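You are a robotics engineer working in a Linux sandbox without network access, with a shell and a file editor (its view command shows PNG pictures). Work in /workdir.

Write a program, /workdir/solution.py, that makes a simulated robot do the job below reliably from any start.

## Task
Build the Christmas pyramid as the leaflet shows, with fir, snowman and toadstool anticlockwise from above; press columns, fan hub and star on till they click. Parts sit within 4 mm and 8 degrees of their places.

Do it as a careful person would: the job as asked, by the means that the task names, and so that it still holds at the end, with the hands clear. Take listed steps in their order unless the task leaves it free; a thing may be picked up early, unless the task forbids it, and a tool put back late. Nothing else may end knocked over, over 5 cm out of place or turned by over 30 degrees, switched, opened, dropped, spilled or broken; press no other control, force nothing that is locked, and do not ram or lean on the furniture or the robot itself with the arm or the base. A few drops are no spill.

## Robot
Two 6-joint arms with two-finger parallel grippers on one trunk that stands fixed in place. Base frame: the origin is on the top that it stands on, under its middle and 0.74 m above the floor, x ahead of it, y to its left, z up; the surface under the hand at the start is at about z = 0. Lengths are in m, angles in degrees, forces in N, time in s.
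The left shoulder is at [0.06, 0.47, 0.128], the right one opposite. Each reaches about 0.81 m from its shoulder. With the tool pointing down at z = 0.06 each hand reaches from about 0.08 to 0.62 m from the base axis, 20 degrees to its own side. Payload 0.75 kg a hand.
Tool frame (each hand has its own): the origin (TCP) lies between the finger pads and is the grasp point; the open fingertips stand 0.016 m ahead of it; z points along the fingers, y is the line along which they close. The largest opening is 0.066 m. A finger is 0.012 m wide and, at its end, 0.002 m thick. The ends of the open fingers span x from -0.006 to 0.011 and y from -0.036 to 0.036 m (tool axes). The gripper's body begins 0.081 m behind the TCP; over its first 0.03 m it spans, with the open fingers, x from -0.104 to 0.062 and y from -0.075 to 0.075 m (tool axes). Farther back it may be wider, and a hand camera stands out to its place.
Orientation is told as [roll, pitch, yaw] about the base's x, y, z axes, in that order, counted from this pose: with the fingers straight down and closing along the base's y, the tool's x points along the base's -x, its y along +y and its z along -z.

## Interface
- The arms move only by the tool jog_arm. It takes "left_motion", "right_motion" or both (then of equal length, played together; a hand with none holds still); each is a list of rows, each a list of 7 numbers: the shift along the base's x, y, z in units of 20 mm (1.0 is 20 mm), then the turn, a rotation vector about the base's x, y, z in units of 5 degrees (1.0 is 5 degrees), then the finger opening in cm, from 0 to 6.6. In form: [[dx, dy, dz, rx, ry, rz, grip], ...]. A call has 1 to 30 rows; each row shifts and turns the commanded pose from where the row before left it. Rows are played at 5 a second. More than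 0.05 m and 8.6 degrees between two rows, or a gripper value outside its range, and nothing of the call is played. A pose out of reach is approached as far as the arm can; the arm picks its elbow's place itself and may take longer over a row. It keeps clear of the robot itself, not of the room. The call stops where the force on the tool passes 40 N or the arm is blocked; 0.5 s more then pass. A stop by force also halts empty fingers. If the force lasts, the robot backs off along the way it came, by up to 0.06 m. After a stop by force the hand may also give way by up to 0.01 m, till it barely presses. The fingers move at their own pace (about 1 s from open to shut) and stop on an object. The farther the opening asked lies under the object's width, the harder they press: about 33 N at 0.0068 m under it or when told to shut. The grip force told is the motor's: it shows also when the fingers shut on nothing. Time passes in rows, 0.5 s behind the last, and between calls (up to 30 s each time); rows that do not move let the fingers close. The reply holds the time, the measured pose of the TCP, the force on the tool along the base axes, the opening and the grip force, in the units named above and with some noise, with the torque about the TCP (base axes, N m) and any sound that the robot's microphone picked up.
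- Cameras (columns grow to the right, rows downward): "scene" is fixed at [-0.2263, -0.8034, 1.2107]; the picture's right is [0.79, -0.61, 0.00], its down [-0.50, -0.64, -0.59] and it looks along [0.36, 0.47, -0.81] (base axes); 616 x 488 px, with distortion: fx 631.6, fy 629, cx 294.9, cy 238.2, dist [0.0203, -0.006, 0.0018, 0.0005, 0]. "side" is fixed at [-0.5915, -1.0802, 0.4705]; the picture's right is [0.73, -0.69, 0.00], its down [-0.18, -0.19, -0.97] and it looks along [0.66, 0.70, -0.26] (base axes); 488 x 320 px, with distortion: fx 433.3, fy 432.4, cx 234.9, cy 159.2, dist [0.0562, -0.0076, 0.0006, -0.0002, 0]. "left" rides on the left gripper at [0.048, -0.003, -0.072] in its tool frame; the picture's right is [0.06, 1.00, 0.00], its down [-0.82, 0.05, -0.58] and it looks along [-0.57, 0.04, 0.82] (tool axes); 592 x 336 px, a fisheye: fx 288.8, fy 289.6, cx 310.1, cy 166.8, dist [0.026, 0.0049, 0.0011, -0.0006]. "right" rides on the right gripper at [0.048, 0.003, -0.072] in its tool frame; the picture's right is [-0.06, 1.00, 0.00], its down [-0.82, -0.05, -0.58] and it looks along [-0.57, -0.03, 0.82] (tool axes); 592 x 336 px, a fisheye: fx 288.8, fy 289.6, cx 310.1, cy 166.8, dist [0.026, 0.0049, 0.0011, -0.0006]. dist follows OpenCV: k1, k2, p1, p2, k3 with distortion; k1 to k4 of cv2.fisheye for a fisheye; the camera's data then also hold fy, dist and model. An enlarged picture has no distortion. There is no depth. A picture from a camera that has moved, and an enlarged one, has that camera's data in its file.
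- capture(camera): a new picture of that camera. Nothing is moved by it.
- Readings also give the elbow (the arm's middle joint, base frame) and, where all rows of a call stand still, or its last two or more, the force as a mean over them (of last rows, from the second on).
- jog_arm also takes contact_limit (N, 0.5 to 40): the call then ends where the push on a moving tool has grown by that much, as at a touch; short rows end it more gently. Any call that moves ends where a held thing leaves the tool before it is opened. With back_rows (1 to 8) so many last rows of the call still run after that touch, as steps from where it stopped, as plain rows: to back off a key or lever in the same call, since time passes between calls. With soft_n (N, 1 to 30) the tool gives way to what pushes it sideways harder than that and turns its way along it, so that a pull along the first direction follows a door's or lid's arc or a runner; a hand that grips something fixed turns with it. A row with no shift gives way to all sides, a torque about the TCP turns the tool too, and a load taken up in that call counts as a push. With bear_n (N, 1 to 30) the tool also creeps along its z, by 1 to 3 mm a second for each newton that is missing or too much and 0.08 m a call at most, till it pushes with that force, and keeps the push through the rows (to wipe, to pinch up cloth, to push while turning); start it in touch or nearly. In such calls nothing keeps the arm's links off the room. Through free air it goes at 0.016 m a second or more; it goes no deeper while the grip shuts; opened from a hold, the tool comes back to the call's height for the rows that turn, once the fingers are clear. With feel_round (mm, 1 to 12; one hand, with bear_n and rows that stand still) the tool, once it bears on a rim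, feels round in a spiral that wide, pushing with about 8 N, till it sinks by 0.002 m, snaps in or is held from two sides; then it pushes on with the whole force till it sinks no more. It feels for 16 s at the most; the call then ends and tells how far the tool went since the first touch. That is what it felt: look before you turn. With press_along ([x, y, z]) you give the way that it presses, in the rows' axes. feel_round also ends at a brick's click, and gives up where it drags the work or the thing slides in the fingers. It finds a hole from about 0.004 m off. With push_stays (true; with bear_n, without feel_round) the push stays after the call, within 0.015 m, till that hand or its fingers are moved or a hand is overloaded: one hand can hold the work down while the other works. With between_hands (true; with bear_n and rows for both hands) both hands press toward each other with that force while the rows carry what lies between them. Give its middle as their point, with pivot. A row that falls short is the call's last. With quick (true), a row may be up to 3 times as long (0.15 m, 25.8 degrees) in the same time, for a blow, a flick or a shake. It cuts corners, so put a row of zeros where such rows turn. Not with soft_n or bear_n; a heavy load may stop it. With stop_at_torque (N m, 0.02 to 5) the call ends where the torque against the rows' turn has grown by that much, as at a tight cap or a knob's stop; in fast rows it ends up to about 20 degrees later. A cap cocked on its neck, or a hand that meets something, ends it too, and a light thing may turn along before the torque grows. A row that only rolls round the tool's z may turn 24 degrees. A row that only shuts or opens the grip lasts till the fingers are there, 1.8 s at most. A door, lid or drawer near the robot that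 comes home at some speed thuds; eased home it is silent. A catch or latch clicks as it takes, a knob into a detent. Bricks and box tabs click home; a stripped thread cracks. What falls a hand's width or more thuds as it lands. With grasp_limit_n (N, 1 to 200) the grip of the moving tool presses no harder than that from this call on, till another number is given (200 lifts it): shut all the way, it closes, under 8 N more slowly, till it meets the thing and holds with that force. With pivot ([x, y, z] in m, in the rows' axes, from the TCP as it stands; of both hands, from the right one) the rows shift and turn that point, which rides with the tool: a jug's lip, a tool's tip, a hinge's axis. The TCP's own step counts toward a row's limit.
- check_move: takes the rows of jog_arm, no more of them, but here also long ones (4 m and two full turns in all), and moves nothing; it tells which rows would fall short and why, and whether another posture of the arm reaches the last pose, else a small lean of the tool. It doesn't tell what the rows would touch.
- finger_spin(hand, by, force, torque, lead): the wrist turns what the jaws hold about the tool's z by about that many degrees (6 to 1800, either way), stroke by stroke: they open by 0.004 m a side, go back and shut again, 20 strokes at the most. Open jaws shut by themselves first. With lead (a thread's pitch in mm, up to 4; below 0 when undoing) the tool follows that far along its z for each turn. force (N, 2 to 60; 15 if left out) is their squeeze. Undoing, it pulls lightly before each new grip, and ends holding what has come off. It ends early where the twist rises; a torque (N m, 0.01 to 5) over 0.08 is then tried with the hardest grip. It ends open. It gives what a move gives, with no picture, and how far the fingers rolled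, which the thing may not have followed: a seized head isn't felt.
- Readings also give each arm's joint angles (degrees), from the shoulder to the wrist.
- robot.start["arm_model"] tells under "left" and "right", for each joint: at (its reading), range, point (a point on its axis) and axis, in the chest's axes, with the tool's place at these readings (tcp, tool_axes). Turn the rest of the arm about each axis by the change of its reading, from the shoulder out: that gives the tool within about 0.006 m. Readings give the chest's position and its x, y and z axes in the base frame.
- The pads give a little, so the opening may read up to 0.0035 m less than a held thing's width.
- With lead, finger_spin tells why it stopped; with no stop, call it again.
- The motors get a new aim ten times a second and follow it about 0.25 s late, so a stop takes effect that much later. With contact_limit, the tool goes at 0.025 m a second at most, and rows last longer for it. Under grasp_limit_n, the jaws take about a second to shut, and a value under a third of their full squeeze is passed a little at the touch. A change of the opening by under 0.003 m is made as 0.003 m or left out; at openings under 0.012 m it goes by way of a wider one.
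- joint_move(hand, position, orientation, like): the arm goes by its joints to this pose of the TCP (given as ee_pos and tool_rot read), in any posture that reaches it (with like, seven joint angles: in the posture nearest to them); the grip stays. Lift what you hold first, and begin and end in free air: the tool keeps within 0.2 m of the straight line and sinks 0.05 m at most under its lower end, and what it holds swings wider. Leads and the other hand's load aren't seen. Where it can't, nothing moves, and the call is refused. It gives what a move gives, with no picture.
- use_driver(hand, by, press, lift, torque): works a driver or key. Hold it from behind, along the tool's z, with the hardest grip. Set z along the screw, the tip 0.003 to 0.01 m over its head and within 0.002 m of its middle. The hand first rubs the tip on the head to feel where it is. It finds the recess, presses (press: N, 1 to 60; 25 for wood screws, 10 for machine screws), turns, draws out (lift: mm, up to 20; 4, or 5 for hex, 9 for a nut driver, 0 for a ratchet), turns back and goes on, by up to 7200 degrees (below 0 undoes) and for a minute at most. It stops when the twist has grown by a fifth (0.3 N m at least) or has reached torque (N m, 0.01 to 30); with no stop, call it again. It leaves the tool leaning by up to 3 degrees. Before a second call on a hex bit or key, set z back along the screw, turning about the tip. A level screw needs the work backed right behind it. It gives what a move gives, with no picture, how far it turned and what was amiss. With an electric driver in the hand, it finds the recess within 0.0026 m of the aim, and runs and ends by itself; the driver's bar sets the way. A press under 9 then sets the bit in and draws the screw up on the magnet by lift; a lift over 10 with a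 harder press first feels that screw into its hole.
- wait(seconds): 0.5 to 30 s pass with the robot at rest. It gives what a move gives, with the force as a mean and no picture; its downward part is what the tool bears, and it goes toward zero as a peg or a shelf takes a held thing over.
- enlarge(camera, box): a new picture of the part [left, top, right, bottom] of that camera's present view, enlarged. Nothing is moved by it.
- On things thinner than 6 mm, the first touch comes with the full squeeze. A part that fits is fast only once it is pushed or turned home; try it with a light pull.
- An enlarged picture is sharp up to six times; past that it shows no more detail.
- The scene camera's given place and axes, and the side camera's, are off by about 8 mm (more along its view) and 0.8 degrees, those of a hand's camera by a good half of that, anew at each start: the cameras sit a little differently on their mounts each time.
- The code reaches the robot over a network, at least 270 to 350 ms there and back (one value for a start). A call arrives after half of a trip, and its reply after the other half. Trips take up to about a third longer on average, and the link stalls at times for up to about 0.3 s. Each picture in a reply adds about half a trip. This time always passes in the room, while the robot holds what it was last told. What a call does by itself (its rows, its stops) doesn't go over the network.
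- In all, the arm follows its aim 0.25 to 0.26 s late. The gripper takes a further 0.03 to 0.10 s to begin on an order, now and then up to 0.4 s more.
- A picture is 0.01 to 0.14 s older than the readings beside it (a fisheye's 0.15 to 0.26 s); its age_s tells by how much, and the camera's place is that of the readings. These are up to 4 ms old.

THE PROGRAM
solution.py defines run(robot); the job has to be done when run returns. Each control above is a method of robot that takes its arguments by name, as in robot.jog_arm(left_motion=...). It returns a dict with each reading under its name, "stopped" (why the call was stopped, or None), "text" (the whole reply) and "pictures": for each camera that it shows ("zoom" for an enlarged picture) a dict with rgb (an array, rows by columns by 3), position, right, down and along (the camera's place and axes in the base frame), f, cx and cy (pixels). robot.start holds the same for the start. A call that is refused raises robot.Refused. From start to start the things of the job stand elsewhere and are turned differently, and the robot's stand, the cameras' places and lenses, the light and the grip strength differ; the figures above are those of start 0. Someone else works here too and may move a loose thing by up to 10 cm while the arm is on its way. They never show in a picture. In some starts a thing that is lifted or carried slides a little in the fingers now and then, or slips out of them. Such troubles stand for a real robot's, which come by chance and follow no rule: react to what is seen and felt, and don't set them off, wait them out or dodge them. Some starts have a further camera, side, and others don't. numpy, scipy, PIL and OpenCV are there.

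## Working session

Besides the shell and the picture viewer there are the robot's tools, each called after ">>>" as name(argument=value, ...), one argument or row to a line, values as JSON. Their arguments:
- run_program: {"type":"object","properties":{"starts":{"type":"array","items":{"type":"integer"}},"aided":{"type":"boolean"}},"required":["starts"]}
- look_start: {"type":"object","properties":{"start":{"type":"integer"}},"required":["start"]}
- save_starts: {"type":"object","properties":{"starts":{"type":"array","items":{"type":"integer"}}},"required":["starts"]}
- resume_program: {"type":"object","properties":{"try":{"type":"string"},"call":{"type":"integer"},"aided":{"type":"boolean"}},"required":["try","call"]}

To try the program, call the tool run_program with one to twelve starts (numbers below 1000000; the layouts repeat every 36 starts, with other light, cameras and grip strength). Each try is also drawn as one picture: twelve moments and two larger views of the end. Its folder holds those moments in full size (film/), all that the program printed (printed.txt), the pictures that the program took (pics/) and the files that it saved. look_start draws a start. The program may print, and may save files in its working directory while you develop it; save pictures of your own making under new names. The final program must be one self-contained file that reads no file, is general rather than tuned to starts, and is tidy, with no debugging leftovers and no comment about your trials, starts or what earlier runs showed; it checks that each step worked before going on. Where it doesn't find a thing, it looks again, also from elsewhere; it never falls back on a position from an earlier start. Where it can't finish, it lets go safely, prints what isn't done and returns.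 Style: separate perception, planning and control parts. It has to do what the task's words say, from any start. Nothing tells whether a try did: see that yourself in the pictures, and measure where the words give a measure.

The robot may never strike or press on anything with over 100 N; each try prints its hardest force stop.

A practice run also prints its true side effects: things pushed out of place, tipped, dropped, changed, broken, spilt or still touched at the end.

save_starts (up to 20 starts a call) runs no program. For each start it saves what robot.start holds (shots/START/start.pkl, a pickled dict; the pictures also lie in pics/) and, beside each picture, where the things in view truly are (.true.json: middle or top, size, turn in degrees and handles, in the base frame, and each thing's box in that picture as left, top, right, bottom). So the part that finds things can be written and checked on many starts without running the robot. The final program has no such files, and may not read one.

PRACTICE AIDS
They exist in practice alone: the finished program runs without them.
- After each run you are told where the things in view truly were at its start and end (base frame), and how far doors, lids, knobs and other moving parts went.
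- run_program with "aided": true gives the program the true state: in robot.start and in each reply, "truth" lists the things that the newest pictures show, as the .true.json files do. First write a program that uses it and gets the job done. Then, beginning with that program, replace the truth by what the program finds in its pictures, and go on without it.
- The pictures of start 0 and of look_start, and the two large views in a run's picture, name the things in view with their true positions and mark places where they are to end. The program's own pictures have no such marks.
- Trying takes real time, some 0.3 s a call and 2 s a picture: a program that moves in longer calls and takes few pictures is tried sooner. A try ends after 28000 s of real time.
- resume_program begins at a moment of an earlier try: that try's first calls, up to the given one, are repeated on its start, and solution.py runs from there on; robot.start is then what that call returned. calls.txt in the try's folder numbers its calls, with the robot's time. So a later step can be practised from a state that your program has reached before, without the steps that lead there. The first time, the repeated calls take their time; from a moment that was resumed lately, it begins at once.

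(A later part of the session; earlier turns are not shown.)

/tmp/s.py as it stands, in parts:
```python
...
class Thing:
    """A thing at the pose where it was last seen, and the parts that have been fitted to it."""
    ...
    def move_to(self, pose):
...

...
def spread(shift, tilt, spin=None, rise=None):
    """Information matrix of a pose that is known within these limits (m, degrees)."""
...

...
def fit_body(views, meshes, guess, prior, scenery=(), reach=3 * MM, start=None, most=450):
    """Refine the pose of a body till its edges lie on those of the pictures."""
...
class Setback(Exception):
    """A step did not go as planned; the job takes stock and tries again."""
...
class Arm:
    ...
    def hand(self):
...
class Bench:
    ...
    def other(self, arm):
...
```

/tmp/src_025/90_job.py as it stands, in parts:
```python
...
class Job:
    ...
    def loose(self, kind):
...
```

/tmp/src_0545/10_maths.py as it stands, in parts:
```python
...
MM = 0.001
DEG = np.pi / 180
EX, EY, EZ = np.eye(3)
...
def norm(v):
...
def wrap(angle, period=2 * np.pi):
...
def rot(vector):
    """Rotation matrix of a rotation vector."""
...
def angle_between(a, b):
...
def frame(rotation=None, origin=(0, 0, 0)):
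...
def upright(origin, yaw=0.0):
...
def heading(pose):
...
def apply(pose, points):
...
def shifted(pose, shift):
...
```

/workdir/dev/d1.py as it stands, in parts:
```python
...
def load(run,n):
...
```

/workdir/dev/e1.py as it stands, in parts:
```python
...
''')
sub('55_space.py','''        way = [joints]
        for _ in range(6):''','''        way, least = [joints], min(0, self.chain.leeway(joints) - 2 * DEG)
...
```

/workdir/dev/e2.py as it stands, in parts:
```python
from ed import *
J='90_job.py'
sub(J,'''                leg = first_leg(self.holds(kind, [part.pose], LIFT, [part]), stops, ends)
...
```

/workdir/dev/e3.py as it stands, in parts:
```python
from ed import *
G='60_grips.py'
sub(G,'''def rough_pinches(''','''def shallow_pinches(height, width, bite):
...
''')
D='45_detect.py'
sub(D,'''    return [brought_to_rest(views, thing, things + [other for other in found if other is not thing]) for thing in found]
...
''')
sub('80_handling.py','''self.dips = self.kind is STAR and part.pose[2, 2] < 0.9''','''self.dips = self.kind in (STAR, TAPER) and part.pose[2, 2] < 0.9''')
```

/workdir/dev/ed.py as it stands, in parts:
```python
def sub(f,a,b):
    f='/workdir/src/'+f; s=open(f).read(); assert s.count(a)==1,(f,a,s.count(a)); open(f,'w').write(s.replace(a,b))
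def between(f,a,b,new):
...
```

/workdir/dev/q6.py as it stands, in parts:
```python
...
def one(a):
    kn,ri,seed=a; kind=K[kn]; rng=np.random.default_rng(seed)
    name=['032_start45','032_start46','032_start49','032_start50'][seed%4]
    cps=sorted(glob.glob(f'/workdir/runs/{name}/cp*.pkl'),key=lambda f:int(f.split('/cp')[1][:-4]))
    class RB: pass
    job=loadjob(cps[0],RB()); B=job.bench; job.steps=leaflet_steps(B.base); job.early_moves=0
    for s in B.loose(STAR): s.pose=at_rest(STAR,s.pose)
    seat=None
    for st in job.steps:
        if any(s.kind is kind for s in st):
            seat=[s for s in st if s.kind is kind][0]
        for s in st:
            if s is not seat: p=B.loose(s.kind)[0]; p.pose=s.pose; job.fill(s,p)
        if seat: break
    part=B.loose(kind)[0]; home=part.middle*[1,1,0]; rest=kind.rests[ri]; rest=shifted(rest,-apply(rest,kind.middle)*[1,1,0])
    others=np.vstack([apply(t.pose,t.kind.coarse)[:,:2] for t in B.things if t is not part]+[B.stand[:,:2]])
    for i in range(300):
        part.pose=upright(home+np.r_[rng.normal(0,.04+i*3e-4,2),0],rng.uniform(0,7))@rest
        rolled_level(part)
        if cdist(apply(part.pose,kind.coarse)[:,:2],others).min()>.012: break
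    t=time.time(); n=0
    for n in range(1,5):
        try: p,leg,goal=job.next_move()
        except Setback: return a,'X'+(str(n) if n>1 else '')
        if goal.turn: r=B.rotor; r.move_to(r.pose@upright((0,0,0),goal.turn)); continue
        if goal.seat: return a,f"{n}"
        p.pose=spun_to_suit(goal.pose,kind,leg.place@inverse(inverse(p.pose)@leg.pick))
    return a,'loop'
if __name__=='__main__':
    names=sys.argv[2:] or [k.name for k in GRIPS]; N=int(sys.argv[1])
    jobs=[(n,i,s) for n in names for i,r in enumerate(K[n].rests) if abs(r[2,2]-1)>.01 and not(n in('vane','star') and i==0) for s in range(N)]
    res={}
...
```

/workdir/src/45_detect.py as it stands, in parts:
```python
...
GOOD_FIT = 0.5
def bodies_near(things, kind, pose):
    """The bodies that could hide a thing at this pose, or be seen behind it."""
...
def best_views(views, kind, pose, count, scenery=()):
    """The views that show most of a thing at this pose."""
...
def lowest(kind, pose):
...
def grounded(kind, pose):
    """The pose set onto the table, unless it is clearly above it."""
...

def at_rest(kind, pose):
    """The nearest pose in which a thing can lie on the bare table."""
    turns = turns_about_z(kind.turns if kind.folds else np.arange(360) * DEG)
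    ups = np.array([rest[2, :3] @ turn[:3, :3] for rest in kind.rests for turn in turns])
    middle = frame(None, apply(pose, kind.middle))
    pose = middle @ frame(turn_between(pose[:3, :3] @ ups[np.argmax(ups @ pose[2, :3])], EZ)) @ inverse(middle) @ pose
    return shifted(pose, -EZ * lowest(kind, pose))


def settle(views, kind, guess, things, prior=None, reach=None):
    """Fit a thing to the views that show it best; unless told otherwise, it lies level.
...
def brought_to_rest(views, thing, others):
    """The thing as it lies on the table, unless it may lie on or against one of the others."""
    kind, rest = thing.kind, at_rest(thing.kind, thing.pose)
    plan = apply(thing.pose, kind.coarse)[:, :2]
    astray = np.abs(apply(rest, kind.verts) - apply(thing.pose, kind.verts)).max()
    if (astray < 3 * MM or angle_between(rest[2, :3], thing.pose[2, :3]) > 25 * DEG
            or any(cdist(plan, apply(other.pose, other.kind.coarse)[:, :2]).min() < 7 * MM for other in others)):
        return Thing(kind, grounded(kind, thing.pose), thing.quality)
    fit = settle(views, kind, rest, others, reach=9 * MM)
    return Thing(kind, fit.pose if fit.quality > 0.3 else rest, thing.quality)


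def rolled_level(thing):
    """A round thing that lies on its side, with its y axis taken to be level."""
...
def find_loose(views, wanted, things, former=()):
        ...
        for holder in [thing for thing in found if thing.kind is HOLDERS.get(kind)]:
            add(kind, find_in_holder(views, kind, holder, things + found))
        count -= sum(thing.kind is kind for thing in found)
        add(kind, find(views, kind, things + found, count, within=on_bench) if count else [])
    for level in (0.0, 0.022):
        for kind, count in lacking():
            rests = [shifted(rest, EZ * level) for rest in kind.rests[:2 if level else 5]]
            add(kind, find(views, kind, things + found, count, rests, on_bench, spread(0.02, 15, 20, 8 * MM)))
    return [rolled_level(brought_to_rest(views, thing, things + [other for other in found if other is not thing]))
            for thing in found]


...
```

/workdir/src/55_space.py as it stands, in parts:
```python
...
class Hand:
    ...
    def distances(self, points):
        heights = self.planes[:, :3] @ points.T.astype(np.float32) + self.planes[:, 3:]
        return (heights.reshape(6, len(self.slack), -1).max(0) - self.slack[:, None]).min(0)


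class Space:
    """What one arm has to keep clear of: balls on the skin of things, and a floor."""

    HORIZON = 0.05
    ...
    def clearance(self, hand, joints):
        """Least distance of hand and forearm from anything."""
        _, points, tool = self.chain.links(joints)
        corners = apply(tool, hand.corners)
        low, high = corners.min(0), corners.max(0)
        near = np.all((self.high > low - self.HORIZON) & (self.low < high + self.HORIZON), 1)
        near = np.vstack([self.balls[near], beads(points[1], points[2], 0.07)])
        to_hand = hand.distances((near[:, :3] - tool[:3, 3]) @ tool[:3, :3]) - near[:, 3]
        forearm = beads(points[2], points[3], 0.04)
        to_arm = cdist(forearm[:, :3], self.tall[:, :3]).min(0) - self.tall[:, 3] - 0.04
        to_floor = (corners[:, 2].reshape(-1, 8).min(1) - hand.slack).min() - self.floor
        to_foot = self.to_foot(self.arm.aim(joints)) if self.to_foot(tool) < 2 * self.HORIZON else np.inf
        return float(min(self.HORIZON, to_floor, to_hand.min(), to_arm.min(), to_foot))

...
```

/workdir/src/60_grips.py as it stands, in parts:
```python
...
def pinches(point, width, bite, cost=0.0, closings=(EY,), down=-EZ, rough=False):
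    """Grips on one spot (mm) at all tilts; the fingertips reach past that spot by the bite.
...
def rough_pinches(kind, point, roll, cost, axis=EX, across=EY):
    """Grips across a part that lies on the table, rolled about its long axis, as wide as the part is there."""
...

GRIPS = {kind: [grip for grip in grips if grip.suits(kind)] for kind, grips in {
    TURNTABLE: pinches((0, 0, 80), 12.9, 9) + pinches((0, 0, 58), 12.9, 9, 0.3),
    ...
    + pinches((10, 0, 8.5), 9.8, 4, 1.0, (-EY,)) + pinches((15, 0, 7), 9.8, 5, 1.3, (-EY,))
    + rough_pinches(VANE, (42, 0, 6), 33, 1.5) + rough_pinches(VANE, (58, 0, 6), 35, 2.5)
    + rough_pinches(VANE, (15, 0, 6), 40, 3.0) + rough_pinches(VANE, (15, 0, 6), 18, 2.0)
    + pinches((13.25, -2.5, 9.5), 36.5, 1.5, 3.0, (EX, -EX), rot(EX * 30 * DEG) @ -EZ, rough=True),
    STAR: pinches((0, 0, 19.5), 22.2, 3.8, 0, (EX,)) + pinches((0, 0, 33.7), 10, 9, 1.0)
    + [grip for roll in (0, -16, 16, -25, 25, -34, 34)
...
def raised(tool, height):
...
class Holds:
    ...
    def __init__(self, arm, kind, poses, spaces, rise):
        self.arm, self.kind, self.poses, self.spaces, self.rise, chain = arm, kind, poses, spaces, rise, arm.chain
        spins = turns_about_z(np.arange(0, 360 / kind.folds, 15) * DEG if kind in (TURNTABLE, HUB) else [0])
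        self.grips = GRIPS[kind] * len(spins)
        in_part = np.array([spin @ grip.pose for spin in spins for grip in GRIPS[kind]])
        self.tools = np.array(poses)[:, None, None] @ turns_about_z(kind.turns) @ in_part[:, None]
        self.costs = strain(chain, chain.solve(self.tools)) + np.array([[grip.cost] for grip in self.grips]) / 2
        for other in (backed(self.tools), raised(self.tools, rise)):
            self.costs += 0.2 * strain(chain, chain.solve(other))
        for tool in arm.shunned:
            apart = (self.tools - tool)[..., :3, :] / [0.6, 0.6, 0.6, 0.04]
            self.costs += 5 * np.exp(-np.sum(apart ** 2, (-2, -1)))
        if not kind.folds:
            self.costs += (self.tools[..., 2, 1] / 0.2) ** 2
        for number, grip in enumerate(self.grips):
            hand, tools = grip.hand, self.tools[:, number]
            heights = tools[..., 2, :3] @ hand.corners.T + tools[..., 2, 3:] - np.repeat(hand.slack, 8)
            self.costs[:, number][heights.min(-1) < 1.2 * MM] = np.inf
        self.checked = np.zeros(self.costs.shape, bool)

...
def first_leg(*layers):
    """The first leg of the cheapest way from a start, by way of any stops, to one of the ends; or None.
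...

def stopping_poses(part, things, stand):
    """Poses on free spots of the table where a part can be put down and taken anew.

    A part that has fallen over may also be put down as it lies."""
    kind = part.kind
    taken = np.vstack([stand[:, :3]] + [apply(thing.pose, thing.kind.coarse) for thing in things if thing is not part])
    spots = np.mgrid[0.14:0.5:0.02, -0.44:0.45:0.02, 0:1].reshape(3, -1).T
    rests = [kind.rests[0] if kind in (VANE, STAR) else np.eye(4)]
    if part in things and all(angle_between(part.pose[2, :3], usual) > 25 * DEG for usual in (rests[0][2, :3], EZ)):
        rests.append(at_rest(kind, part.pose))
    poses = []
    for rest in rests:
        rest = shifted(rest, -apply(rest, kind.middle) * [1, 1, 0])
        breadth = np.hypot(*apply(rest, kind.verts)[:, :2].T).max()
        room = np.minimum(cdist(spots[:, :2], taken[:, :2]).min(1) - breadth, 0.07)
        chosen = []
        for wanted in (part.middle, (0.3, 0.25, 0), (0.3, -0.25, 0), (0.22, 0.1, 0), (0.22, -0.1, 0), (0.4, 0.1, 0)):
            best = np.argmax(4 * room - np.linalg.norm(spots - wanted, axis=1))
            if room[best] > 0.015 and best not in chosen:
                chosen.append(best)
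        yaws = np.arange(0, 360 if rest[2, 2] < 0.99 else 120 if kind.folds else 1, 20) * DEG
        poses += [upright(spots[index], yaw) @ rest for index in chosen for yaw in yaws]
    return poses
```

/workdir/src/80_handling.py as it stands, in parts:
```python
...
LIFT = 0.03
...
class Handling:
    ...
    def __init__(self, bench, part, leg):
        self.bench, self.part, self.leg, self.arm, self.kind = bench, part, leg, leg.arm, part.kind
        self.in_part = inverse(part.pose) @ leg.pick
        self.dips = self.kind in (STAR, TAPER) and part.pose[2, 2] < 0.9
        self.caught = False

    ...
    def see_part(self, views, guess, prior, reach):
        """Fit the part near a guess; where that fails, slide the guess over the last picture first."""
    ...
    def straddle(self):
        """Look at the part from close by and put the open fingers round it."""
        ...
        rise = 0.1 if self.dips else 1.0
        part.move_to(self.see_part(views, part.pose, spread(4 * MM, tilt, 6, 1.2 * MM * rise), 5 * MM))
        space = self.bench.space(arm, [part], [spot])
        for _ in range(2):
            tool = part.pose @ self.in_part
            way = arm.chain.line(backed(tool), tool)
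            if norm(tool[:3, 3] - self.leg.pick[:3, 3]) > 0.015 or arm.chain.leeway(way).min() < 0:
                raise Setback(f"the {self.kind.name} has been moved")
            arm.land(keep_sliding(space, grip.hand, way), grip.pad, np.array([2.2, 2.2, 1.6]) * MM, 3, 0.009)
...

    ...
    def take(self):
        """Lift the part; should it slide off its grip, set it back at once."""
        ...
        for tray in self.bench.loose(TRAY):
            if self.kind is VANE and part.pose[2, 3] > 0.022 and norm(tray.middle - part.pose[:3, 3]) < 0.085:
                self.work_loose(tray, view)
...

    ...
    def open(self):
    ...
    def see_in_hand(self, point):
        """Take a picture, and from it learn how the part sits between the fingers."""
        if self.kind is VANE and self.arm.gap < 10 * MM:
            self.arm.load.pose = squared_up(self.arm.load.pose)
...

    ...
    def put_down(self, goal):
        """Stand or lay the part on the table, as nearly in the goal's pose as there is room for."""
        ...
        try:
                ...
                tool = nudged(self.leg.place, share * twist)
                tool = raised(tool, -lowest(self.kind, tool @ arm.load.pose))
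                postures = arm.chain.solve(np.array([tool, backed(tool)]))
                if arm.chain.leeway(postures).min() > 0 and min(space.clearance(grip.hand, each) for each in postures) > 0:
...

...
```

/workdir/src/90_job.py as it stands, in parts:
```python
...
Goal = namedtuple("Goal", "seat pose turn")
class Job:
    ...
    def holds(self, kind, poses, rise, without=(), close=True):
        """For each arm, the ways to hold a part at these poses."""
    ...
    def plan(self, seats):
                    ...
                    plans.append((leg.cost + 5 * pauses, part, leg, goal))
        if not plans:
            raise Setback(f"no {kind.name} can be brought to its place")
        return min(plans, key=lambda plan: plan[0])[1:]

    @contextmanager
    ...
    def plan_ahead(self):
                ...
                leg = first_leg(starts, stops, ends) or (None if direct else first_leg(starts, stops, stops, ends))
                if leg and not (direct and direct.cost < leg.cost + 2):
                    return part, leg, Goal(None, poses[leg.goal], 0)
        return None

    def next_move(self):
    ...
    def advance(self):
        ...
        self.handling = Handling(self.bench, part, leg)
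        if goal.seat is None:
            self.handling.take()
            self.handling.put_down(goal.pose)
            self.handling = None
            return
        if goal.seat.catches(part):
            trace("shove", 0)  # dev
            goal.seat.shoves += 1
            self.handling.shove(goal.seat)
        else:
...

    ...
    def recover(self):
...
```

```bash
cd /workdir/dev; cp -r ../src /tmp/src_0740; cat > e4.py <<'E'
from ed import *
D='45_detect.py'; G='60_grips.py'; H='80_handling.py'; J='90_job.py'; S='55_space.py'
sub(D,'''    kind, rest = thing.kind, at_rest(thing.kind, thing.pose)
    plan = apply(thing.pose, kind.coarse)[:, :2]
    astray = np.abs(apply(rest, kind.verts) - apply(thing.pose, kind.verts)).max()
    if (astray < 3 * MM or angle_between(rest[2, :3], thing.pose[2, :3]) > 25 * DEG
            or any(cdist(plan, apply(other.pose, other.kind.coarse)[:, :2]).min() < 7 * MM for other in others)):
        return Thing(kind, grounded(kind, thing.pose), thing.quality)
    fit = settle(views, kind, rest, others, reach=9 * MM)
    return Thing(kind, fit.pose if fit.quality > 0.3 else rest, thing.quality)
''','''    kind, pose = thing.kind, thing.pose
    if kind in (YOKE, RACK, TRAY) and pose[2, 2] < 0:
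        pose = rolled_over(pose, kind.middle)
    rest, plan = at_rest(kind, pose), apply(pose, kind.coarse)[:, :2]
    astray = np.abs(apply(rest, kind.verts) - apply(pose, kind.verts)).max()
    propped = kind not in (RACK, TRAY) and any(
        cdist(plan, apply(other.pose, other.kind.coarse)[:, :2]).min() < 7 * MM for other in others)
    if astray < 3 * MM or propped or angle_between(rest[2, :3], pose[2, :3]) > 25 * DEG:
        return Thing(kind, grounded(kind, pose), thing.quality)
    fit = settle(views, kind, rest, others, reach=9 * MM)
    return Thing(kind, fit.pose if fit.quality > 0.3 else rest, thing.quality)


def tab_quality(views, pose, others):
    """How well the views bear out the tab of a vane at this pose; one half where they do not show it."""
    scenery, qualities, counts = bodies_near(others, VANE, pose), [0.5], [10]
    for view in best_views(views, VANE, pose, 4, scenery):
        whole = fit_body([view], VANE.meshes, pose, spread(2 * MM, 2, 2, 0.5 * MM), scenery, most=200)
        if whole.count:
            tab = fit_body([view], VANE.meshes[1:2], whole.pose, spread(0.3 * MM, 0.3),
                           scenery + [(VANE.meshes[::2], whole.pose)], MM, most=60)
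            qualities.append(tab.quality)
            counts.append(tab.count)
    return np.average(qualities, weights=counts)


def other_roll(views, pose, others):
    """A vane looks much the same on its back or side: a clearly better fit in such another pose, or None."""
    root, level = np.array([45, 0, 6]) * MM, max(0.0, lowest(VANE, pose))
    guesses = [rolled_over(pose, root)] if level > 3 * MM else []
    for up in (-VANE.usual_down, -EY, 0.5 * EY - EZ):
        rest = max(VANE.rests, key=lambda rest: rest[2, :3] @ up)
        guess = upright(EZ * level, heading(pose) - heading(rest)) @ rest
        guesses.append(shifted(guess, (apply(pose, root) - apply(guess, root)) * [1, 1, 0]))
    guesses = [guess for guess in guesses if angle_between(guess[2, :3], pose[2, :3]) > 25 * DEG]
    own, *rivals = (settle(views, VANE, guess, others, spread(5 * MM, 3, 5, 0.5 * MM), 5 * MM) for guess in [pose] + guesses)
    rivals = [fit for fit in rivals if fit.quality > max(GOOD_FIT, own.quality)]
    if not rivals or not own.count:
        return None
    own.quality + 0  # dev
    merits = [fit.quality + tab_quality(views, fit.pose, others) / 2 for fit in [own] + rivals]
    trace(f"rolls {[(f.pose[2, :3].round(1).tolist(), round(f.quality, 2), round(m, 2)) for f, m in zip([own] + rivals, merits)]}", 0)  # dev
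    return rivals[np.argmax(merits[1:])] if max(merits[1:]) > merits[0] + 0.11 else None
'''.replace("    own.quality + 0  # dev\n",""))
sub(D,'''def at_rest(kind, pose):''','''def rolled_over(pose, point):
    """The pose turned upside down about its x axis through this point of its own."""
    return pose @ frame(None, point) @ frame(rot(EX * np.pi)) @ frame(None, -point)


def at_rest(kind, pose):''')
sub(D,'''    return [rolled_level(brought_to_rest(views, thing, things + [other for other in found if other is not thing]))
            for thing in found]
''','''    for number, thing in enumerate(found):
        others = things + [other for other in found if other is not thing]
        found[number] = thing = rolled_level(brought_to_rest(views, thing, others))
        better = other_roll(views, thing.pose, others) if thing.kind is VANE else None
        if better:
            found[number] = Thing(VANE, grounded(VANE, better.pose), better.quality)
    return found
''')
sub(S,'''        return (heights.reshape(6, len(self.slack), -1).max(0) - self.slack[:, None]).min(0)
''','''        return (heights.reshape(6, len(self.slack), -1).max(0) - self.slack[:, None]).min(0)

    def height(self, tools):
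        """How far the hand is above the table at these poses."""
        return (tools[..., 2, :3] @ self.corners.T + tools[..., 2, 3:] - np.repeat(self.slack, 8)).min(-1)
''')
sub(S,'''        to_floor = (corners[:, 2].reshape(-1, 8).min(1) - hand.slack).min() - self.floor
''','')
sub(S,'min(self.HORIZON, to_floor, ','min(self.HORIZON, hand.height(tool) - self.floor, ')
sub(G,'''            hand, tools = grip.hand, self.tools[:, number]
            heights = tools[..., 2, :3] @ hand.corners.T + tools[..., 2, 3:] - np.repeat(hand.slack, 8)
            self.costs[:, number][heights.min(-1) < 1.2 * MM] = np.inf
''','''            self.costs[:, number][grip.hand.height(self.tools[:, number]) < 1.2 * MM] = np.inf
''')
sub(G,'''    + rough_pinches(VANE, (42, 0, 6), 33, 1.5) + rough_pinches(VANE, (58, 0, 6), 35, 2.5)
''','''    + rough_pinches(VANE, (42, 0, 6), 33, 4.0) + rough_pinches(VANE, (58, 0, 6), 35, 5.0)
''')
sub(G,'''    + pinches((13.25, -2.5, 9.5), 36.5, 1.5, 3.0, (EX, -EX), rot(EX * 30 * DEG) @ -EZ, rough=True),
''','''    + pinches((13.25, -2.5, 9.5), 36.5, 1.5, 4.0, (EX, -EX), rot(EX * 30 * DEG) @ -EZ, rough=True)
    + pinches((13, 0, 6), 12, 4, 0.5, (EZ, -EZ), EY, rough=True)
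    + [grip for down in (EY, EZ, -EY) for bite, cost in ((5, 0.0), (2, 1.5))
       for grip in pinches((0, 0, -10), 10, bite, cost, (EX, -EX), down, rough=True)],
''')
between(G,'def stopping_poses','ZZZZ','') if False else None
s=open('/workdir/src/'+G).read(); s=s[:s.index('def stopping_poses')]
s+='''def free_poses(part, rest, things, stand):
    """Poses like this one, at all turns, on free spots of the table."""
    kind = part.kind
    taken = np.vstack([stand[:, :3]] + [apply(thing.pose, thing.kind.coarse) for thing in things if thing is not part])
    spots = np.mgrid[0.14:0.5:0.02, -0.44:0.45:0.02, 0:1].reshape(3, -1).T
    rest = shifted(rest, -apply(rest, kind.middle) * [1, 1, 0])
    breadth = np.hypot(*apply(rest, kind.verts)[:, :2].T).max()
    room = np.minimum(cdist(spots[:, :2], taken[:, :2]).min(1) - breadth, 0.07)
    chosen = []
    for wanted in (part.middle, (0.3, 0.25, 0), (0.3, -0.25, 0), (0.22, 0.1, 0), (0.22, -0.1, 0), (0.4, 0.1, 0)):
        best = np.argmax(4 * room - np.linalg.norm(spots - wanted, axis=1))
        if room[best] > 0.015 and best not in chosen:
            chosen.append(best)
    yaws = np.arange(0, 360 if rest[2, 2] < 0.99 else 120 if kind.folds else 1, 20) * DEG
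    return [upright(spots[index], yaw) @ rest for index in chosen for yaw in yaws]


def has_toppled(part):
    """Whether a part neither stands upright nor lies in its usual way."""
    return all(angle_between(part.pose[2, :3], usual) > 25 * DEG for usual in (part.kind.rests[0][2, :3], EZ))


def stopping_poses(part, things, stand):
    """Poses in which a part can be put down and taken anew; one that has toppled also as it lies."""
    rests = [part.kind.rests[0] if part.kind in (VANE, STAR) else np.eye(4)]
    if part in things and has_toppled(part):
        rests.append(at_rest(part.kind, part.pose))
    return [pose for rest in rests for pose in free_poses(part, rest, things, stand)]


def righting_poses(vane):
    """Poses just over the table, the best first, from which a toppled vane rolls into its usual rest.

    From its back, it gets no farther than onto its side."""
    rolls = [(-38, 0), (-48, 4), (-15, 0), (5, 4), (-48, 10)]
    if abs(wrap(np.arctan2(vane.pose[2, 1], vane.pose[2, 2]) + 87 * DEG)) > 25 * DEG:
        rolls += [(-90, 4), (-100, 5), (-100, 11), (-108, 5), (-108, 12), (-100, 20)]
    for roll, drop in rolls:
        poses = [frame(rot(EY * pitch * DEG) @ rot(EX * roll * DEG)) for pitch in range(-15, 16, 3)]
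        poses = [raised(pose, drop * MM - lowest(VANE, pose)) for pose in poses]
        yield min(poses, key=lambda pose: apply(pose, np.array([34, 0, 4]) * MM)[2])
'''
open('/workdir/src/'+G,'w').write(s)
sub(H,'''        self.dips = self.kind in (STAR, TAPER) and part.pose[2, 2] < 0.9
''','''        self.dips = self.kind in (STAR, TAPER) and part.pose[2, 2] < 0.9
''')
sub(H,'''        part.move_to(self.see_part(views, part.pose, spread(4 * MM, tilt, 6, 1.2 * MM * rise), 5 * MM))
''','''        part.move_to(self.see_part(views, part.pose, spread(4 * MM, tilt, 6, 1.2 * MM * rise), 5 * MM))
        if self.kind is VANE and part.pose[2, 3] < 0.1:
            better = other_roll(views, part.pose, self.others())
            if better:
                part.pose = better.pose
                raise Setback("the vane lies otherwise than it seemed")
''')
sub(H,'''if self.kind is VANE and part.pose[2, 3] > 0.022 and norm''','''if self.kind is VANE and part.pose[2, 3] > 0.022 and not has_toppled(part) and norm''')
sub(H,'''        if self.kind is VANE and self.arm.gap < 10 * MM:''','''        if self.kind is VANE and self.arm.gap < 10 * MM and abs(self.arm.load.pose[1, 1]) > 0.6:''')
sub(H,'''                tool = raised(tool, -lowest(self.kind, tool @ arm.load.pose))
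''','''                tool = raised(tool, -min(lowest(self.kind, tool @ arm.load.pose), grip.hand.height(tool) - 1 * MM))
''')
sub(J,'''        if not plans:
            raise Setback(f"no {kind.name} can be brought to its place")
        return min(plans, key=lambda plan: plan[0])[1:]
''','''        move = min(plans, key=lambda plan: plan[0])[1:] if plans else self.plan_righting(starts)
        if move is None:
            raise Setback(f"no {kind.name} can be brought to its place")
        return move

    def plan_righting(self, parts):
        """A leg that rolls one of these parts toward its usual rest, if it is a toppled vane; or None."""
        for vane in [part for part in parts if part.kind is VANE and has_toppled(part)]:
            starts = self.holds(VANE, [vane.pose], LIFT, [vane])
            for release in righting_poses(vane):
                poses = free_poses(vane, release, self.bench.things, self.bench.stand)
                leg = first_leg(starts, self.holds(VANE, poses, LIFT, [vane], close=False))
                if leg and leg.cost < 16:
                    return vane, leg, Goal(None, poses[leg.goal], 0)
        return None
''')
sub(J,'''                if leg and not (direct and direct.cost < leg.cost + 2):
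                    return part, leg, Goal(None, poses[leg.goal], 0)
        return None
''','''                if leg and not (direct and direct.cost < leg.cost + 2):
                    return part, leg, Goal(None, poses[leg.goal], 0)
        return self.plan_righting(bench.loose(VANE))
''')
sub(J,'''        if goal.seat is None:
            self.handling.take()
            self.handling.put_down(goal.pose)
            self.handling = None
            return
''','''        if goal.seat is None:
            may_roll = part.kind is VANE and has_toppled(part)
            self.handling.take()
            self.handling.put_down(goal.pose)
            self.handling = None
            if may_roll:
                self.recover()
            return
''')
E
cat ed.py; grep -n "def wrap" -A3 ../src/10_maths.py; python3 e4.py; cat q3.py q5.py
```

```text
def sub(f,a,b):
    f='/workdir/src/'+f; s=open(f).read(); assert s.count(a)==1,(f,a,s.count(a)); open(f,'w').write(s.replace(a,b))
def between(f,a,b,new):
    f='/workdir/src/'+f; s=open(f).read(); i=s.index(a); j=s.index(b,i) if b else len(s); open(f,'w').write(s[:i]+new+s[j:])
20:def wrap(angle, period=2 * np.pi):
21-    return (angle + period / 2) % period - period / 2
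22-
23-
"""offline: plan the whole job with teleports"""
from harness import *
from q2 import plan_view
K={v.name:v for v in vars(eng).values() if isinstance(v,Kind)}
OUT=[]
eng.trace=lambda text,*a,**k: None
def scene(n):
    job=Job(Fake(startof(n))); B=job.bench
    B.things=[Thing(K[k],p,q) for k,p,q in pickle.load(open(f'det_{n}.pkl','rb'))]; B.floor=0; B.working=B.arms[0]
    for a in B.arms: a.robot.put(a.side,a.chain.forward(B.parked(a))); a.reply=a.robot.r
    job.steps=leaflet_steps(B.base); return job
def short(l): return eng.desc(l).replace(' tilt','').split(' pt')[0]+('R' if l.grip.rough else '')+f"c{l.cost:.0f}"
def teleport(job,only=None):
    out=[]
    for _ in range(60):
        if not job.step: break
        seats=[s for s in job.step if s.part is None]; kind=seats[0].kind
        if only and kind not in only:
            p=job.bench.loose(kind)[0]; p.pose=seats[0].pose; job.fill(seats[0],p); continue
        t=time.time()
        try: part,leg,goal=job.next_move(); kind=part.kind
        except Setback as e: out.append(f'FAIL {kind.name}'); plan_view(job); dumpjob(job,'/tmp/fail.pkl'); break
        dt=time.time()-t; dt=f'({dt:.0f}s)' if dt>3 else ''
        if goal.turn: r=job.bench.rotor; r.move_to(r.pose@upright((0,0,0),goal.turn)); out.append(f'turn{goal.turn/DEG:.0f}{dt}'); continue
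        part.pose=spun_to_suit(goal.pose,kind,leg.place@inverse(inverse(part.pose)@leg.pick))
        out.append(f"{kind.name[:2]}{'' if goal.seat else '*'}:{short(leg)}{dt}")
        if goal.seat: job.fill(goal.seat,part)
    return out
if __name__=='__main__':
    0 and print({k.name:(len(g),sum(x.rough for x in g)) for k,g in GRIPS.items()}, sorted({(round(g.width*1e3,1),g.point[0]) for g in GRIPS[VANE]}))
    for n in map(int,sys.argv[1:]): print(n,' '.join(teleport(scene(n))),flush=True)
"""offline planning from the first checkpoint of runs"""
from q3 import *
from multiprocessing import Pool
def one(name):
    cps=sorted(glob.glob(f'/workdir/runs/{name}/cp*.pkl'),key=lambda f:int(f.split('/cp')[1][:-4]))
    class RB: pass
    job=loadjob(cps[0],RB()); B=job.bench
    for s in B.loose(STAR): s.pose=at_rest(STAR,s.pose)
    job.steps=leaflet_steps(B.base); job.cleared_for=None; job.early_moves=9; t=time.time()
    return name+' '+' '.join(x for x in teleport(job) if ALL or x[:2] in('st','FA','va','tu') or '*' in x)+f' {time.time()-t:.0f}s'
ALL=False
if __name__=='__main__':
    for r in Pool(2).imap(one,sys.argv[1:]): print(r,flush=True)
```

```bash
cd /workdir/dev; python3 - <<'E'
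s=open('q6.py').read()
s=s.replace("for n in range(1,5):","log=''\n    for n in range(1,7):")
s=s.replace("""        if goal.seat: return a,f"{n}"
""","""        if goal.seat: return a,f"{n}{log}"
        if kind is VANE and has_toppled(p): log+=f"[{np.arctan2(goal.pose[2,1],goal.pose[2,2])/DEG:.0f}+{lowest(VANE,goal.pose)*1e3:.0f} w{leg.grip.width*1e3:.0f} c{leg.cost:.0f} {time.time()-t:.0f}s]"
""")
s=s.replace("""    return a,'loop'""","""        if kind is VANE:
            r=np.arctan2(p.pose[2,1],p.pose[2,2])/DEG; rest=VANE.rests[0 if -70<r<30 else 3 if -118<r<0 else 9]
            q=upright((0,0,0),heading(p.pose)-heading(rest))@rest; p.pose=shifted(q,(p.pose-q)[:3,3]*[1,1,0])
    return a,'loop'+log""")
s=s.replace("and i==0)","and i==0) and not(n=='vane' and i not in(3,7,8,9))")
s=s.replace("return a,'X'+(str(n) if n>1 else '')","return a,'X'+(str(n) if n>1 else '')+log")
open('q6.py','w').write(s)
E
timeout 280 python3 q6.py 4 vane; python3 q14.py | tail -9 | sed 's/np.float64//g'
```

```text
vane 3 [ 0.2 -1.   0.1  0. ] 2[-38+-0 w36 c9 1s] X 2[-38+-0 w36 c9 0s] 2[-38+-0 w36 c8 1s]
vane 7 [0.2 1.  0.1 0. ] X X X X
vane 8 [ 0.1  0.  -1.   0. ] X 3[-90+4 w10 c3 1s][-38+-0 w12 c6 1s] X 4[-90+4 w10 c6 1s][-38+-0 w12 c8 2s]
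vane 9 [-0.1  0.4 -0.9  0. ] X X 3[-108+5 w10 c4 1s][-38+-0 w12 c6 2s] X
(((0.0), (0.0), (-10.0)), 10.0, True, ((-1.0), (-0.0), (-0.0))) 6
(((0.0), (0.0), (-10.0)), 10.0, True, ((1.0), (0.0), (0.0))) 9
(((0.0), (0.0), (-10.0)), 10.0, True, ((-1.0), (-0.0), (-0.0))) 9
(((0.0), (0.0), (-10.0)), 10.0, True, ((1.0), (0.0), (0.0))) 9
(((0.0), (0.0), (-10.0)), 10.0, True, ((-1.0), (-0.0), (-0.0))) 9
(((0.0), (0.0), (-10.0)), 10.0, True, ((1.0), (0.0), (0.0))) 6
(((0.0), (0.0), (-10.0)), 10.0, True, ((-1.0), (-0.0), (-0.0))) 7
(((0.0), (0.0), (-10.0)), 10.0, True, ((1.0), (0.0), (0.0))) 6
(((0.0), (0.0), (-10.0)), 10.0, True, ((-1.0), (-0.0), (-0.0))) 7
```

```bash
cd /workdir/dev; cat > q16.py <<'E'
from q3 import *
np.set_printoptions(precision=2,suppress=True)
G=GRIPS[VANE]
def low(rest):
    return np.array([g.hand.height(rest@g.pose) for g in G])*1e3
for i in (3,7,8,9):
    a=low(VANE.rests[i]); print('rest',i,'grips',(a>1.2).sum())
    v=Thing(VANE,VANE.rests[i])
    for r in righting_poses(v):
        b=low(r); ok=np.flatnonzero((a>1.2)&(b>1.2))
        print('  ',round(np.arctan2(r[2,1],r[2,2])/DEG),round(lowest(VANE,r)*1e3),[(round(G[k].width*1e3),round(np.arccos(-(VANE.rests[i]@G[k].pose)[2,2])/DEG)*int(np.sign(-(VANE.rests[i]@G[k].pose)[2,0])),round(np.arccos(-(r@G[k].pose)[2,2])/DEG)) for k in ok][:9],len(ok))
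E
timeout 100 python3 q16.py
```

```text
rest 3 grips 17
   -38 0 [(36, 48, 12), (36, 38, 17), (36, 29, 25), (36, 20, 34), (36, -20, 34), (36, -29, 25), (36, -38, 17), (12, 21, 51)] 8
   -48 4 [(36, 48, 12), (36, 38, 9), (36, 29, 15), (36, 20, 24), (36, -20, 24), (36, -29, 15), (36, -38, 9), (12, 21, 41), (12, 11, 43)] 15
   -15 0 [(36, 48, 28), (36, 38, 37), (36, 29, 46), (36, -20, 56), (36, -29, 46), (36, -38, 37)] 6
   5 4 [(36, 48, 45), (36, -38, 55)] 2
   -48 10 [(36, 48, 12), (36, 38, 9), (36, 29, 15), (36, 20, 24), (36, -20, 24), (36, -29, 15), (36, -38, 9), (12, 21, 41), (12, 11, 43)] 16
rest 7 grips 0
   -38 0 [] 0
   -48 4 [] 0
   -15 0 [] 0
   5 4 [] 0
   -48 10 [] 0
   -90 4 [] 0
   -100 5 [] 0
   -100 11 [] 0
   -108 5 [] 0
   -108 12 [] 0
   -100 20 [] 0
rest 8 grips 44
   -38 0 [] 0
   -48 4 [] 0
   -15 0 [] 0
   5 4 [] 0
   -48 10 [] 0
   -90 4 [(10, 60, 32), (10, 50, 41), (10, -40, 51)] 3
   -100 5 [(10, 60, 23), (10, 50, 32), (10, 60, 23), (10, 50, 32), (10, 40, 41), (10, -30, 51), (10, -40, 41), (10, 40, 41), (10, -30, 51)] 10
   -100 11 [(10, 60, 23), (10, 50, 32), (10, 60, 23), (10, 50, 32), (10, 40, 41), (10, -30, 51), (10, -40, 41), (10, 40, 41), (10, -30, 51)] 10
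   -108 5 [(10, 60, 17), (10, 50, 25), (10, 60, 17), (10, 50, 25), (10, 40, 34), (10, 30, 43), (10, -20, 53), (10, -30, 43), (10, -40, 34)] 14
   -108 12 [(10, 60, 17), (10, 50, 25), (10, 60, 17), (10, 50, 25), (10, 40, 34), (10, 30, 43), (10, -20, 53), (10, -30, 43), (10, -40, 34)] 14
   -100 20 [(10, 60, 23), (10, 50, 32), (10, 60, 23), (10, 50, 32), (10, 40, 41), (10, -20, 61), (10, -30, 51), (10, -40, 41), (10, 40, 41)] 13
rest 9 grips 44
   -38 0 [] 0
   -48 4 [] 0
   -15 0 [] 0
   5 4 [] 0
   -48 10 [] 0
   -90 4 [] 0
   -100 5 [] 0
   -100 11 [] 0
   -108 5 [(10, 56, 43), (10, -47, 53), (10, 56, 43), (10, -47, 53)] 4
   -108 12 [(10, 56, 43), (10, -47, 53), (10, 56, 43), (10, -47, 53)] 4
   -100 20 [(10, -47, 61), (10, 56, 51), (10, -47, 61)] 3
```

```bash
cd /workdir/dev; cat > e5.py <<'E'
from ed import *
G='60_grips.py'; J='90_job.py'
sub(G,'''    + pinches((13, 0, 6), 12, 4, 0.5, (EZ, -EZ), EY, rough=True)
    + [grip for down in (EY, EZ, -EY) for bite, cost in ((5, 0.0), (2, 1.5))
       for grip in pinches((0, 0, -10), 10, bite, cost, (EX, -EX), down, rough=True)],
''','''    + [grip for down in (EY, -EY) for grip in pinches((13, 0, 6), 12, 4, 0.5, (EZ, -EZ), down, rough=True)]
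    + tab_pinches(0, 0, 5) + tab_pinches(-15, 0, 3.5, -12) + tab_pinches(75, 0, 4) + tab_pinches(-75, 0, 4)
    + tab_pinches(87, 10, 2),
''')
sub(G,'''GRIPS = {kind''','''def tab_pinches(roll, pitch, bite, height=-10):
    """Grips on a vane's tab that let the wrist roll the vane about its length."""
    axes = rot(EX * -roll * DEG) @ rot(EY * -pitch * DEG)
    return pinches((0, 0, height), 10, bite, 2.5 - bite / 2, (axes @ EX, axes @ -EX), axes @ EZ, rough=True)


GRIPS = {kind''')
sub(J,'''            starts = self.holds(VANE, [vane.pose], LIFT, [vane])
            for release in righting_poses(vane):
                poses = free_poses(vane, release, self.bench.things, self.bench.stand)
                leg = first_leg(starts, self.holds(VANE, poses, LIFT, [vane], close=False))
                if leg and leg.cost < 16:
                    return vane, leg, Goal(None, poses[leg.goal], 0)
        return None
''','''            def stops(rest):
                poses = free_poses(vane, rest, self.bench.things, self.bench.stand)
                return poses, self.holds(VANE, poses, LIFT, [vane], close=False)

            starts, turned, plans = self.holds(VANE, [vane.pose], LIFT, [vane]), stops(at_rest(VANE, vane.pose)), []
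            for rank, release in enumerate(map(stops, righting_poses(vane))):
                for way in ([release], [turned, release]):
                    leg = first_leg(starts, *(holds for _, holds in way))
                    plans += [(leg.cost + rank + 5 * len(way), leg, way[0][0][leg.goal])] if leg else []
                if plans and min(plan[0] for plan in plans) < rank + 12:
                    break
            if plans:
                _, leg, pose = min(plans, key=lambda plan: plan[0])
                return vane, leg, Goal(None, pose, 0)
        return None
''')
sub(G,'''    rolls = [(-38, 0), (-48, 4), (-15, 0), (5, 4), (-48, 10)]
    if abs(wrap(np.arctan2(vane.pose[2, 1], vane.pose[2, 2]) + 87 * DEG)) > 25 * DEG:
        rolls += [(-90, 4), (-100, 5), (-100, 11), (-108, 5), (-108, 12), (-100, 20)]
''','''    on_back = abs(wrap(np.arctan2(vane.pose[2, 1], vane.pose[2, 2]) - 165 * DEG)) < 50 * DEG
    rolls = [(-100, 7), (-105, 12), (-108, 6), (-100, 22)] if on_back else [(-38, 3), (-46, 6), (-15, 3), (-46, 16), (5, 10)]
''')
E
python3 e5.py;  sed -i 's/for i in (3,7,8,9)/for i in (3,7,9)/' q16.py; timeout 100 python3 q16.py; timeout 280 python3 q6.py 6 vane
```

```text
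rest 3 grips 24
   -38 3 [(36, 48, 12), (36, 38, 17), (36, 29, 25), (36, 20, 34), (36, -20, 34), (36, -29, 25), (36, -38, 17), (12, 21, 51), (12, 11, 53)] 12
   -46 6 [(36, 48, 11), (36, 38, 10), (36, 29, 17), (36, 20, 26), (36, -20, 26), (36, -29, 17), (36, -38, 10), (12, 21, 43), (12, 11, 45)] 18
   -15 3 [(36, 48, 28), (36, 38, 37), (36, 29, 46), (36, -20, 56), (36, -29, 46), (36, -38, 37)] 6
   -46 16 [(36, 48, 11), (36, 38, 10), (36, 29, 17), (36, 20, 26), (36, -20, 26), (36, -29, 17), (36, -38, 10), (12, 21, 43), (12, 11, 45)] 22
   5 10 [(36, 48, 45), (36, -29, 65), (36, -38, 55)] 3
rest 7 grips 10
   -38 3 [] 0
   -46 6 [] 0
   -15 3 [] 0
   -46 16 [] 0
   5 10 [] 0
rest 9 grips 44
   -100 7 [] 0
   -105 12 [(10, 56, 46), (10, -47, 56), (10, -42, 61), (10, 61, 41)] 4
   -108 6 [(10, 56, 43), (10, -47, 53), (10, -42, 58), (10, 61, 39)] 4
   -100 22 [(10, 56, 51), (10, -47, 61), (10, -42, 66), (10, 61, 46)] 4
vane 3 [ 0.2 -1.   0.1  0. ] 2[-38+-0 w36 c9 1s] 3[-87+0 w10 c9 1s][-38+-0 w12 c6 2s] 2[-38+-0 w36 c9 0s] 2[-38+-0 w36 c8 0s] 2[-38+-0 w36 c9 1s] 2[-38+-0 w36 c7 1s]
vane 7 [0.2 1.  0.1 0. ] X X X X X X
vane 8 [ 0.1  0.  -1.   0. ] 6[180+0 w10 c1 1s][154+0 w10 c1 1s][-105+12 w10 c1 2s][-87+0 w12 c10 4s][-38+-0 w36 c8 5s] 3[-100+7 w10 c0 0s][-38+-0 w12 c6 1s] X 3[-100+7 w10 c2 1s][-38+-0 w36 c8 2s] 5[-180+0 w10 c2 1s][-105+12 w10 c5 2s][-87+0 w12 c10 5s][-38+-0 w36 c8 6s] 6[-180+0 w10 c1 1s][154+0 w10 c2 1s][-105+12 w10 c2 2s][-87+0 w12 c11 4s][-38+-0 w36 c8 5s]
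vane 9 [-0.1  0.4 -0.9  0. ] 5[154+0 w10 c3 1s][-105+12 w10 c2 2s][-87+0 w12 c10 4s][-38+-0 w36 c8 5s] 4[154+-0 w10 c0 1s][-105+12 w10 c0 1s][-38+-0 w12 c6 2s] 3[-105+12 w10 c3 1s][-38+-0 w12 c6 1s] 5[154+0 w10 c2 1s][-105+12 w10 c2 2s][-38+-0 w12 c8 4s] 4[-105+12 w10 c3 1s][-87+0 w12 c10 3s][-38+-0 w36 c8 4s] 4[-105+12 w10 c0 1s][-38+-0 w12 c7 2s]
```

```bash
cd /workdir/dev; cat > e6.py <<'E'
from ed import *
G='60_grips.py'; J='90_job.py'
sub(G,'''    + pinches((13.25, -2.5, 9.5), 36.5, 1.5, 4.0, (EX, -EX), rot(EX * 30 * DEG) @ -EZ, rough=True)
''','')
E
python3 e6.py; python3 - <<'E'
s=open('q3.py').read()
s=s.replace("""        out.append(f"{kind.name[:2]}{'' if""","""        if kind is VANE and not goal.seat:
            r=np.arctan2(part.pose[2,1],part.pose[2,2])/DEG; rest=VANE.rests[0 if -70<r<30 else 3 if -118<r<0 else 9]
            q=upright((0,0,0),heading(part.pose)-heading(rest))@rest; part.pose=shifted(q,(part.pose-q)[:3,3]*[1,1,0])
        out.append(f"{kind.name[:2]}{'' if""")
open('q3.py','w').write(s)
E
sed -i 's/i not in(3,7,8,9)/i not in(3,9)/' q6.py; timeout 280 python3 q6.py 6 vane;  timeout 280 python3 q5.py 032_start44 032_start45 032_start46 032_start47 032_start48 032_start49 032_start50 032_start53 035_start80 035_start84 035_start87 035_start88 035_start90 035_start117 035_start119 035_start127
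```

```text
vane 3 [ 0.2 -1.   0.1  0. ] X 3[-87+0 w10 c9 1s][-38+-0 w12 c6 1s] 3[-87+0 w12 c10 1s][-38+-0 w12 c6 1s] 3[-46+16 w12 c3 3s] 3[-38+-0 w12 c9 2s] 3[-38+-0 w12 c7 2s]
vane 9 [-0.1  0.4 -0.9  0. ] 5[154+0 w10 c3 1s][-105+12 w10 c2 2s][-38+3 w12 c4 5s] 4[154+-0 w10 c0 1s][-105+12 w10 c0 2s][-38+-0 w12 c6 2s] 3[-105+12 w10 c3 1s][-38+-0 w12 c6 1s] 5[154+0 w10 c2 1s][-105+12 w10 c2 1s][-38+-0 w12 c8 4s] 4[-105+12 w10 c3 1s][-38+3 w12 c4 5s] 4[-105+12 w10 c0 1s][-38+-0 w12 c7 2s]
032_start44 tu:r20vc0 va*:l47vRc6 va*:l40^Rc5 st*:l110^Rc9(6s) ta*:r20vc0 va:l30vc1 va:l20vc2 va:l30vc2 va:l30vc3 va:l30vc3 va*:l55vRc7 va:l20vc2 st:l60^c6 26s
032_start45 tu:r20vc0 va*:l22vRc4 va*:l22vRc4 st*:l100vRc8(3s) ta*:r20vc0 va:l30vc1 va:l30vc2 va:l30vc2 va:l10vc3 turn-60 va:l30vc3 va:l0vc5 st:l60^c6 18s
032_start46 tu:r20vc0 va*:l35vRc7 va*:r20vc2 st*:l100vRc8(4s) ta*:r20vc0 va:r30vc1 va:l40vc1 va:l20vc2 va:l30vc2 va:l20vc3 va:l10vc3 st:l60^c6 20s
032_start47 tu:r20vc0 to*:r0vc1 ta*:r20vc0 va:l30vc1 va:l30vc2 va:l20^c4 va:l20vc6 va*:l50vc3 va:l20vc2 FAIL vane 16s
032_start48 tu:r20vc0 va*:l22vRc4 ta*:r20vc0(6s) va:l20vc1(6s) va:l20vc2 va:l30vc3 va:l10^c3 va:l10^c3 turn-60 va:l20^c4 st*:l130^Rc12(8s) st*:l100vRc8 st:l60^c6 45s
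032_start49 tu:r20vc0 va*:l22vRc3 va*:l41^Rc5 va*:l41^Rc4 va*:r20vc2 st*:l100vRc8(4s) ta*:r30vc1 va:l30vc1 va:r30vc1 va:l30vc2 va:l10vc2 va:l30vc3 va:l20^c3 st:l50^c6 20s
032_start50 tu:r20vc0 va*:l43vRc6 va*:l22vRc5 st*:l110^Rc9(3s) ta*:r20vc0 va:l20vc2 va:l10vc2 va:l30vc3 va:l20vc3 va:l20vc2 va:l30vc5 st:l50^c6 18s
032_start53 tu:r20vc0 va*:l18vRc5 ta*:r20vc0(3s) va:l30vc1 va:l10vc2 va:l30vc3 va:l20vc3 va:l20vc3 va:l30vc3 st:l60^c7 18s
035_start80 tu:r20vc0 va*:l43^Rc6 va*:l40^Rc5 st*:l110^Rc9(6s) va*:l29vRc5 ta*:r20vc0 va:l30vc1 va:l10vc2 va:l30vc2 va:l30vc3 va:l20vc2 va:l20^c6 st:l60^c6 26s
035_start84 tu:r20vc0 va*:l22vRc4 ta*:r20vc0(7s) va:l20vc1(6s) va:l20vc2 va:l30vc3 va:l10^c3 va:l10^c3 turn60 va:l20^c4 st*:l130^Rc11 st:l60^c6 43s
035_start87 tu:r20vc0 to*:r20vc1 ta*:r30vc1(4s) va:l20vc1 va:l20vc2 va:l0^c3 turn-20 va:l20^c5 va*:l37vRc4 va:l20vc1 FAIL vane 22s
035_start88 tu:r20vc0 va*:l41^Rc4 va*:l83^Rc8(3s) va*:l90^Rc5 st*:l100vRc8(4s) ta*:r20vc0 va:l30vc1 va:l20vc2 va:l30vc4 va:l20^c4 va:l30vc4 va:l20^c4 st:l60^c6 21s
035_start90 tu:r30vc0 to*:r20vc0 va*:l41^Rc4 va*:l18^Rc4 st*:l100vRc11(4s) ta*:r20vc0 va:l30vc1 va:l20vc2 va:l10^c3 va:l20vc3 va:l20vc3 va:l20vc6 st:l60^c6 22s
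035_start117 tu:r20vc0 va*:l22vRc4 va*:l22vRc4 st*:l100^Rc8(4s) ta*:r20vc0 va:l30vc1 va:l30vc2 va:l30vc2 va:l10vc2 turn-60 va:l30vc3 va:l0vc5 st:l60^c6 19s
035_start119 tu:r20vc0 to*:r0vc1 ta*:r20vc0 va:l30vc1 va:l30vc2 va:l30^c4 va:l20^c4 va:l20vc7 va*:l50vc3 va:l20vc2 st:l60^c6 18s
035_start127 tu:r20vc0 va*:l0^c4 va*:l22vRc4 va*:l43^Rc8 va*:l41^Rc5 st*:l90^Rc11(4s) va:l40vc1 va:l20vc2 turn-40 va:l20vc2 va:l30vc4 turn-60 va:l20vc3 va:l30^c7 st:l60^c8 15s
```

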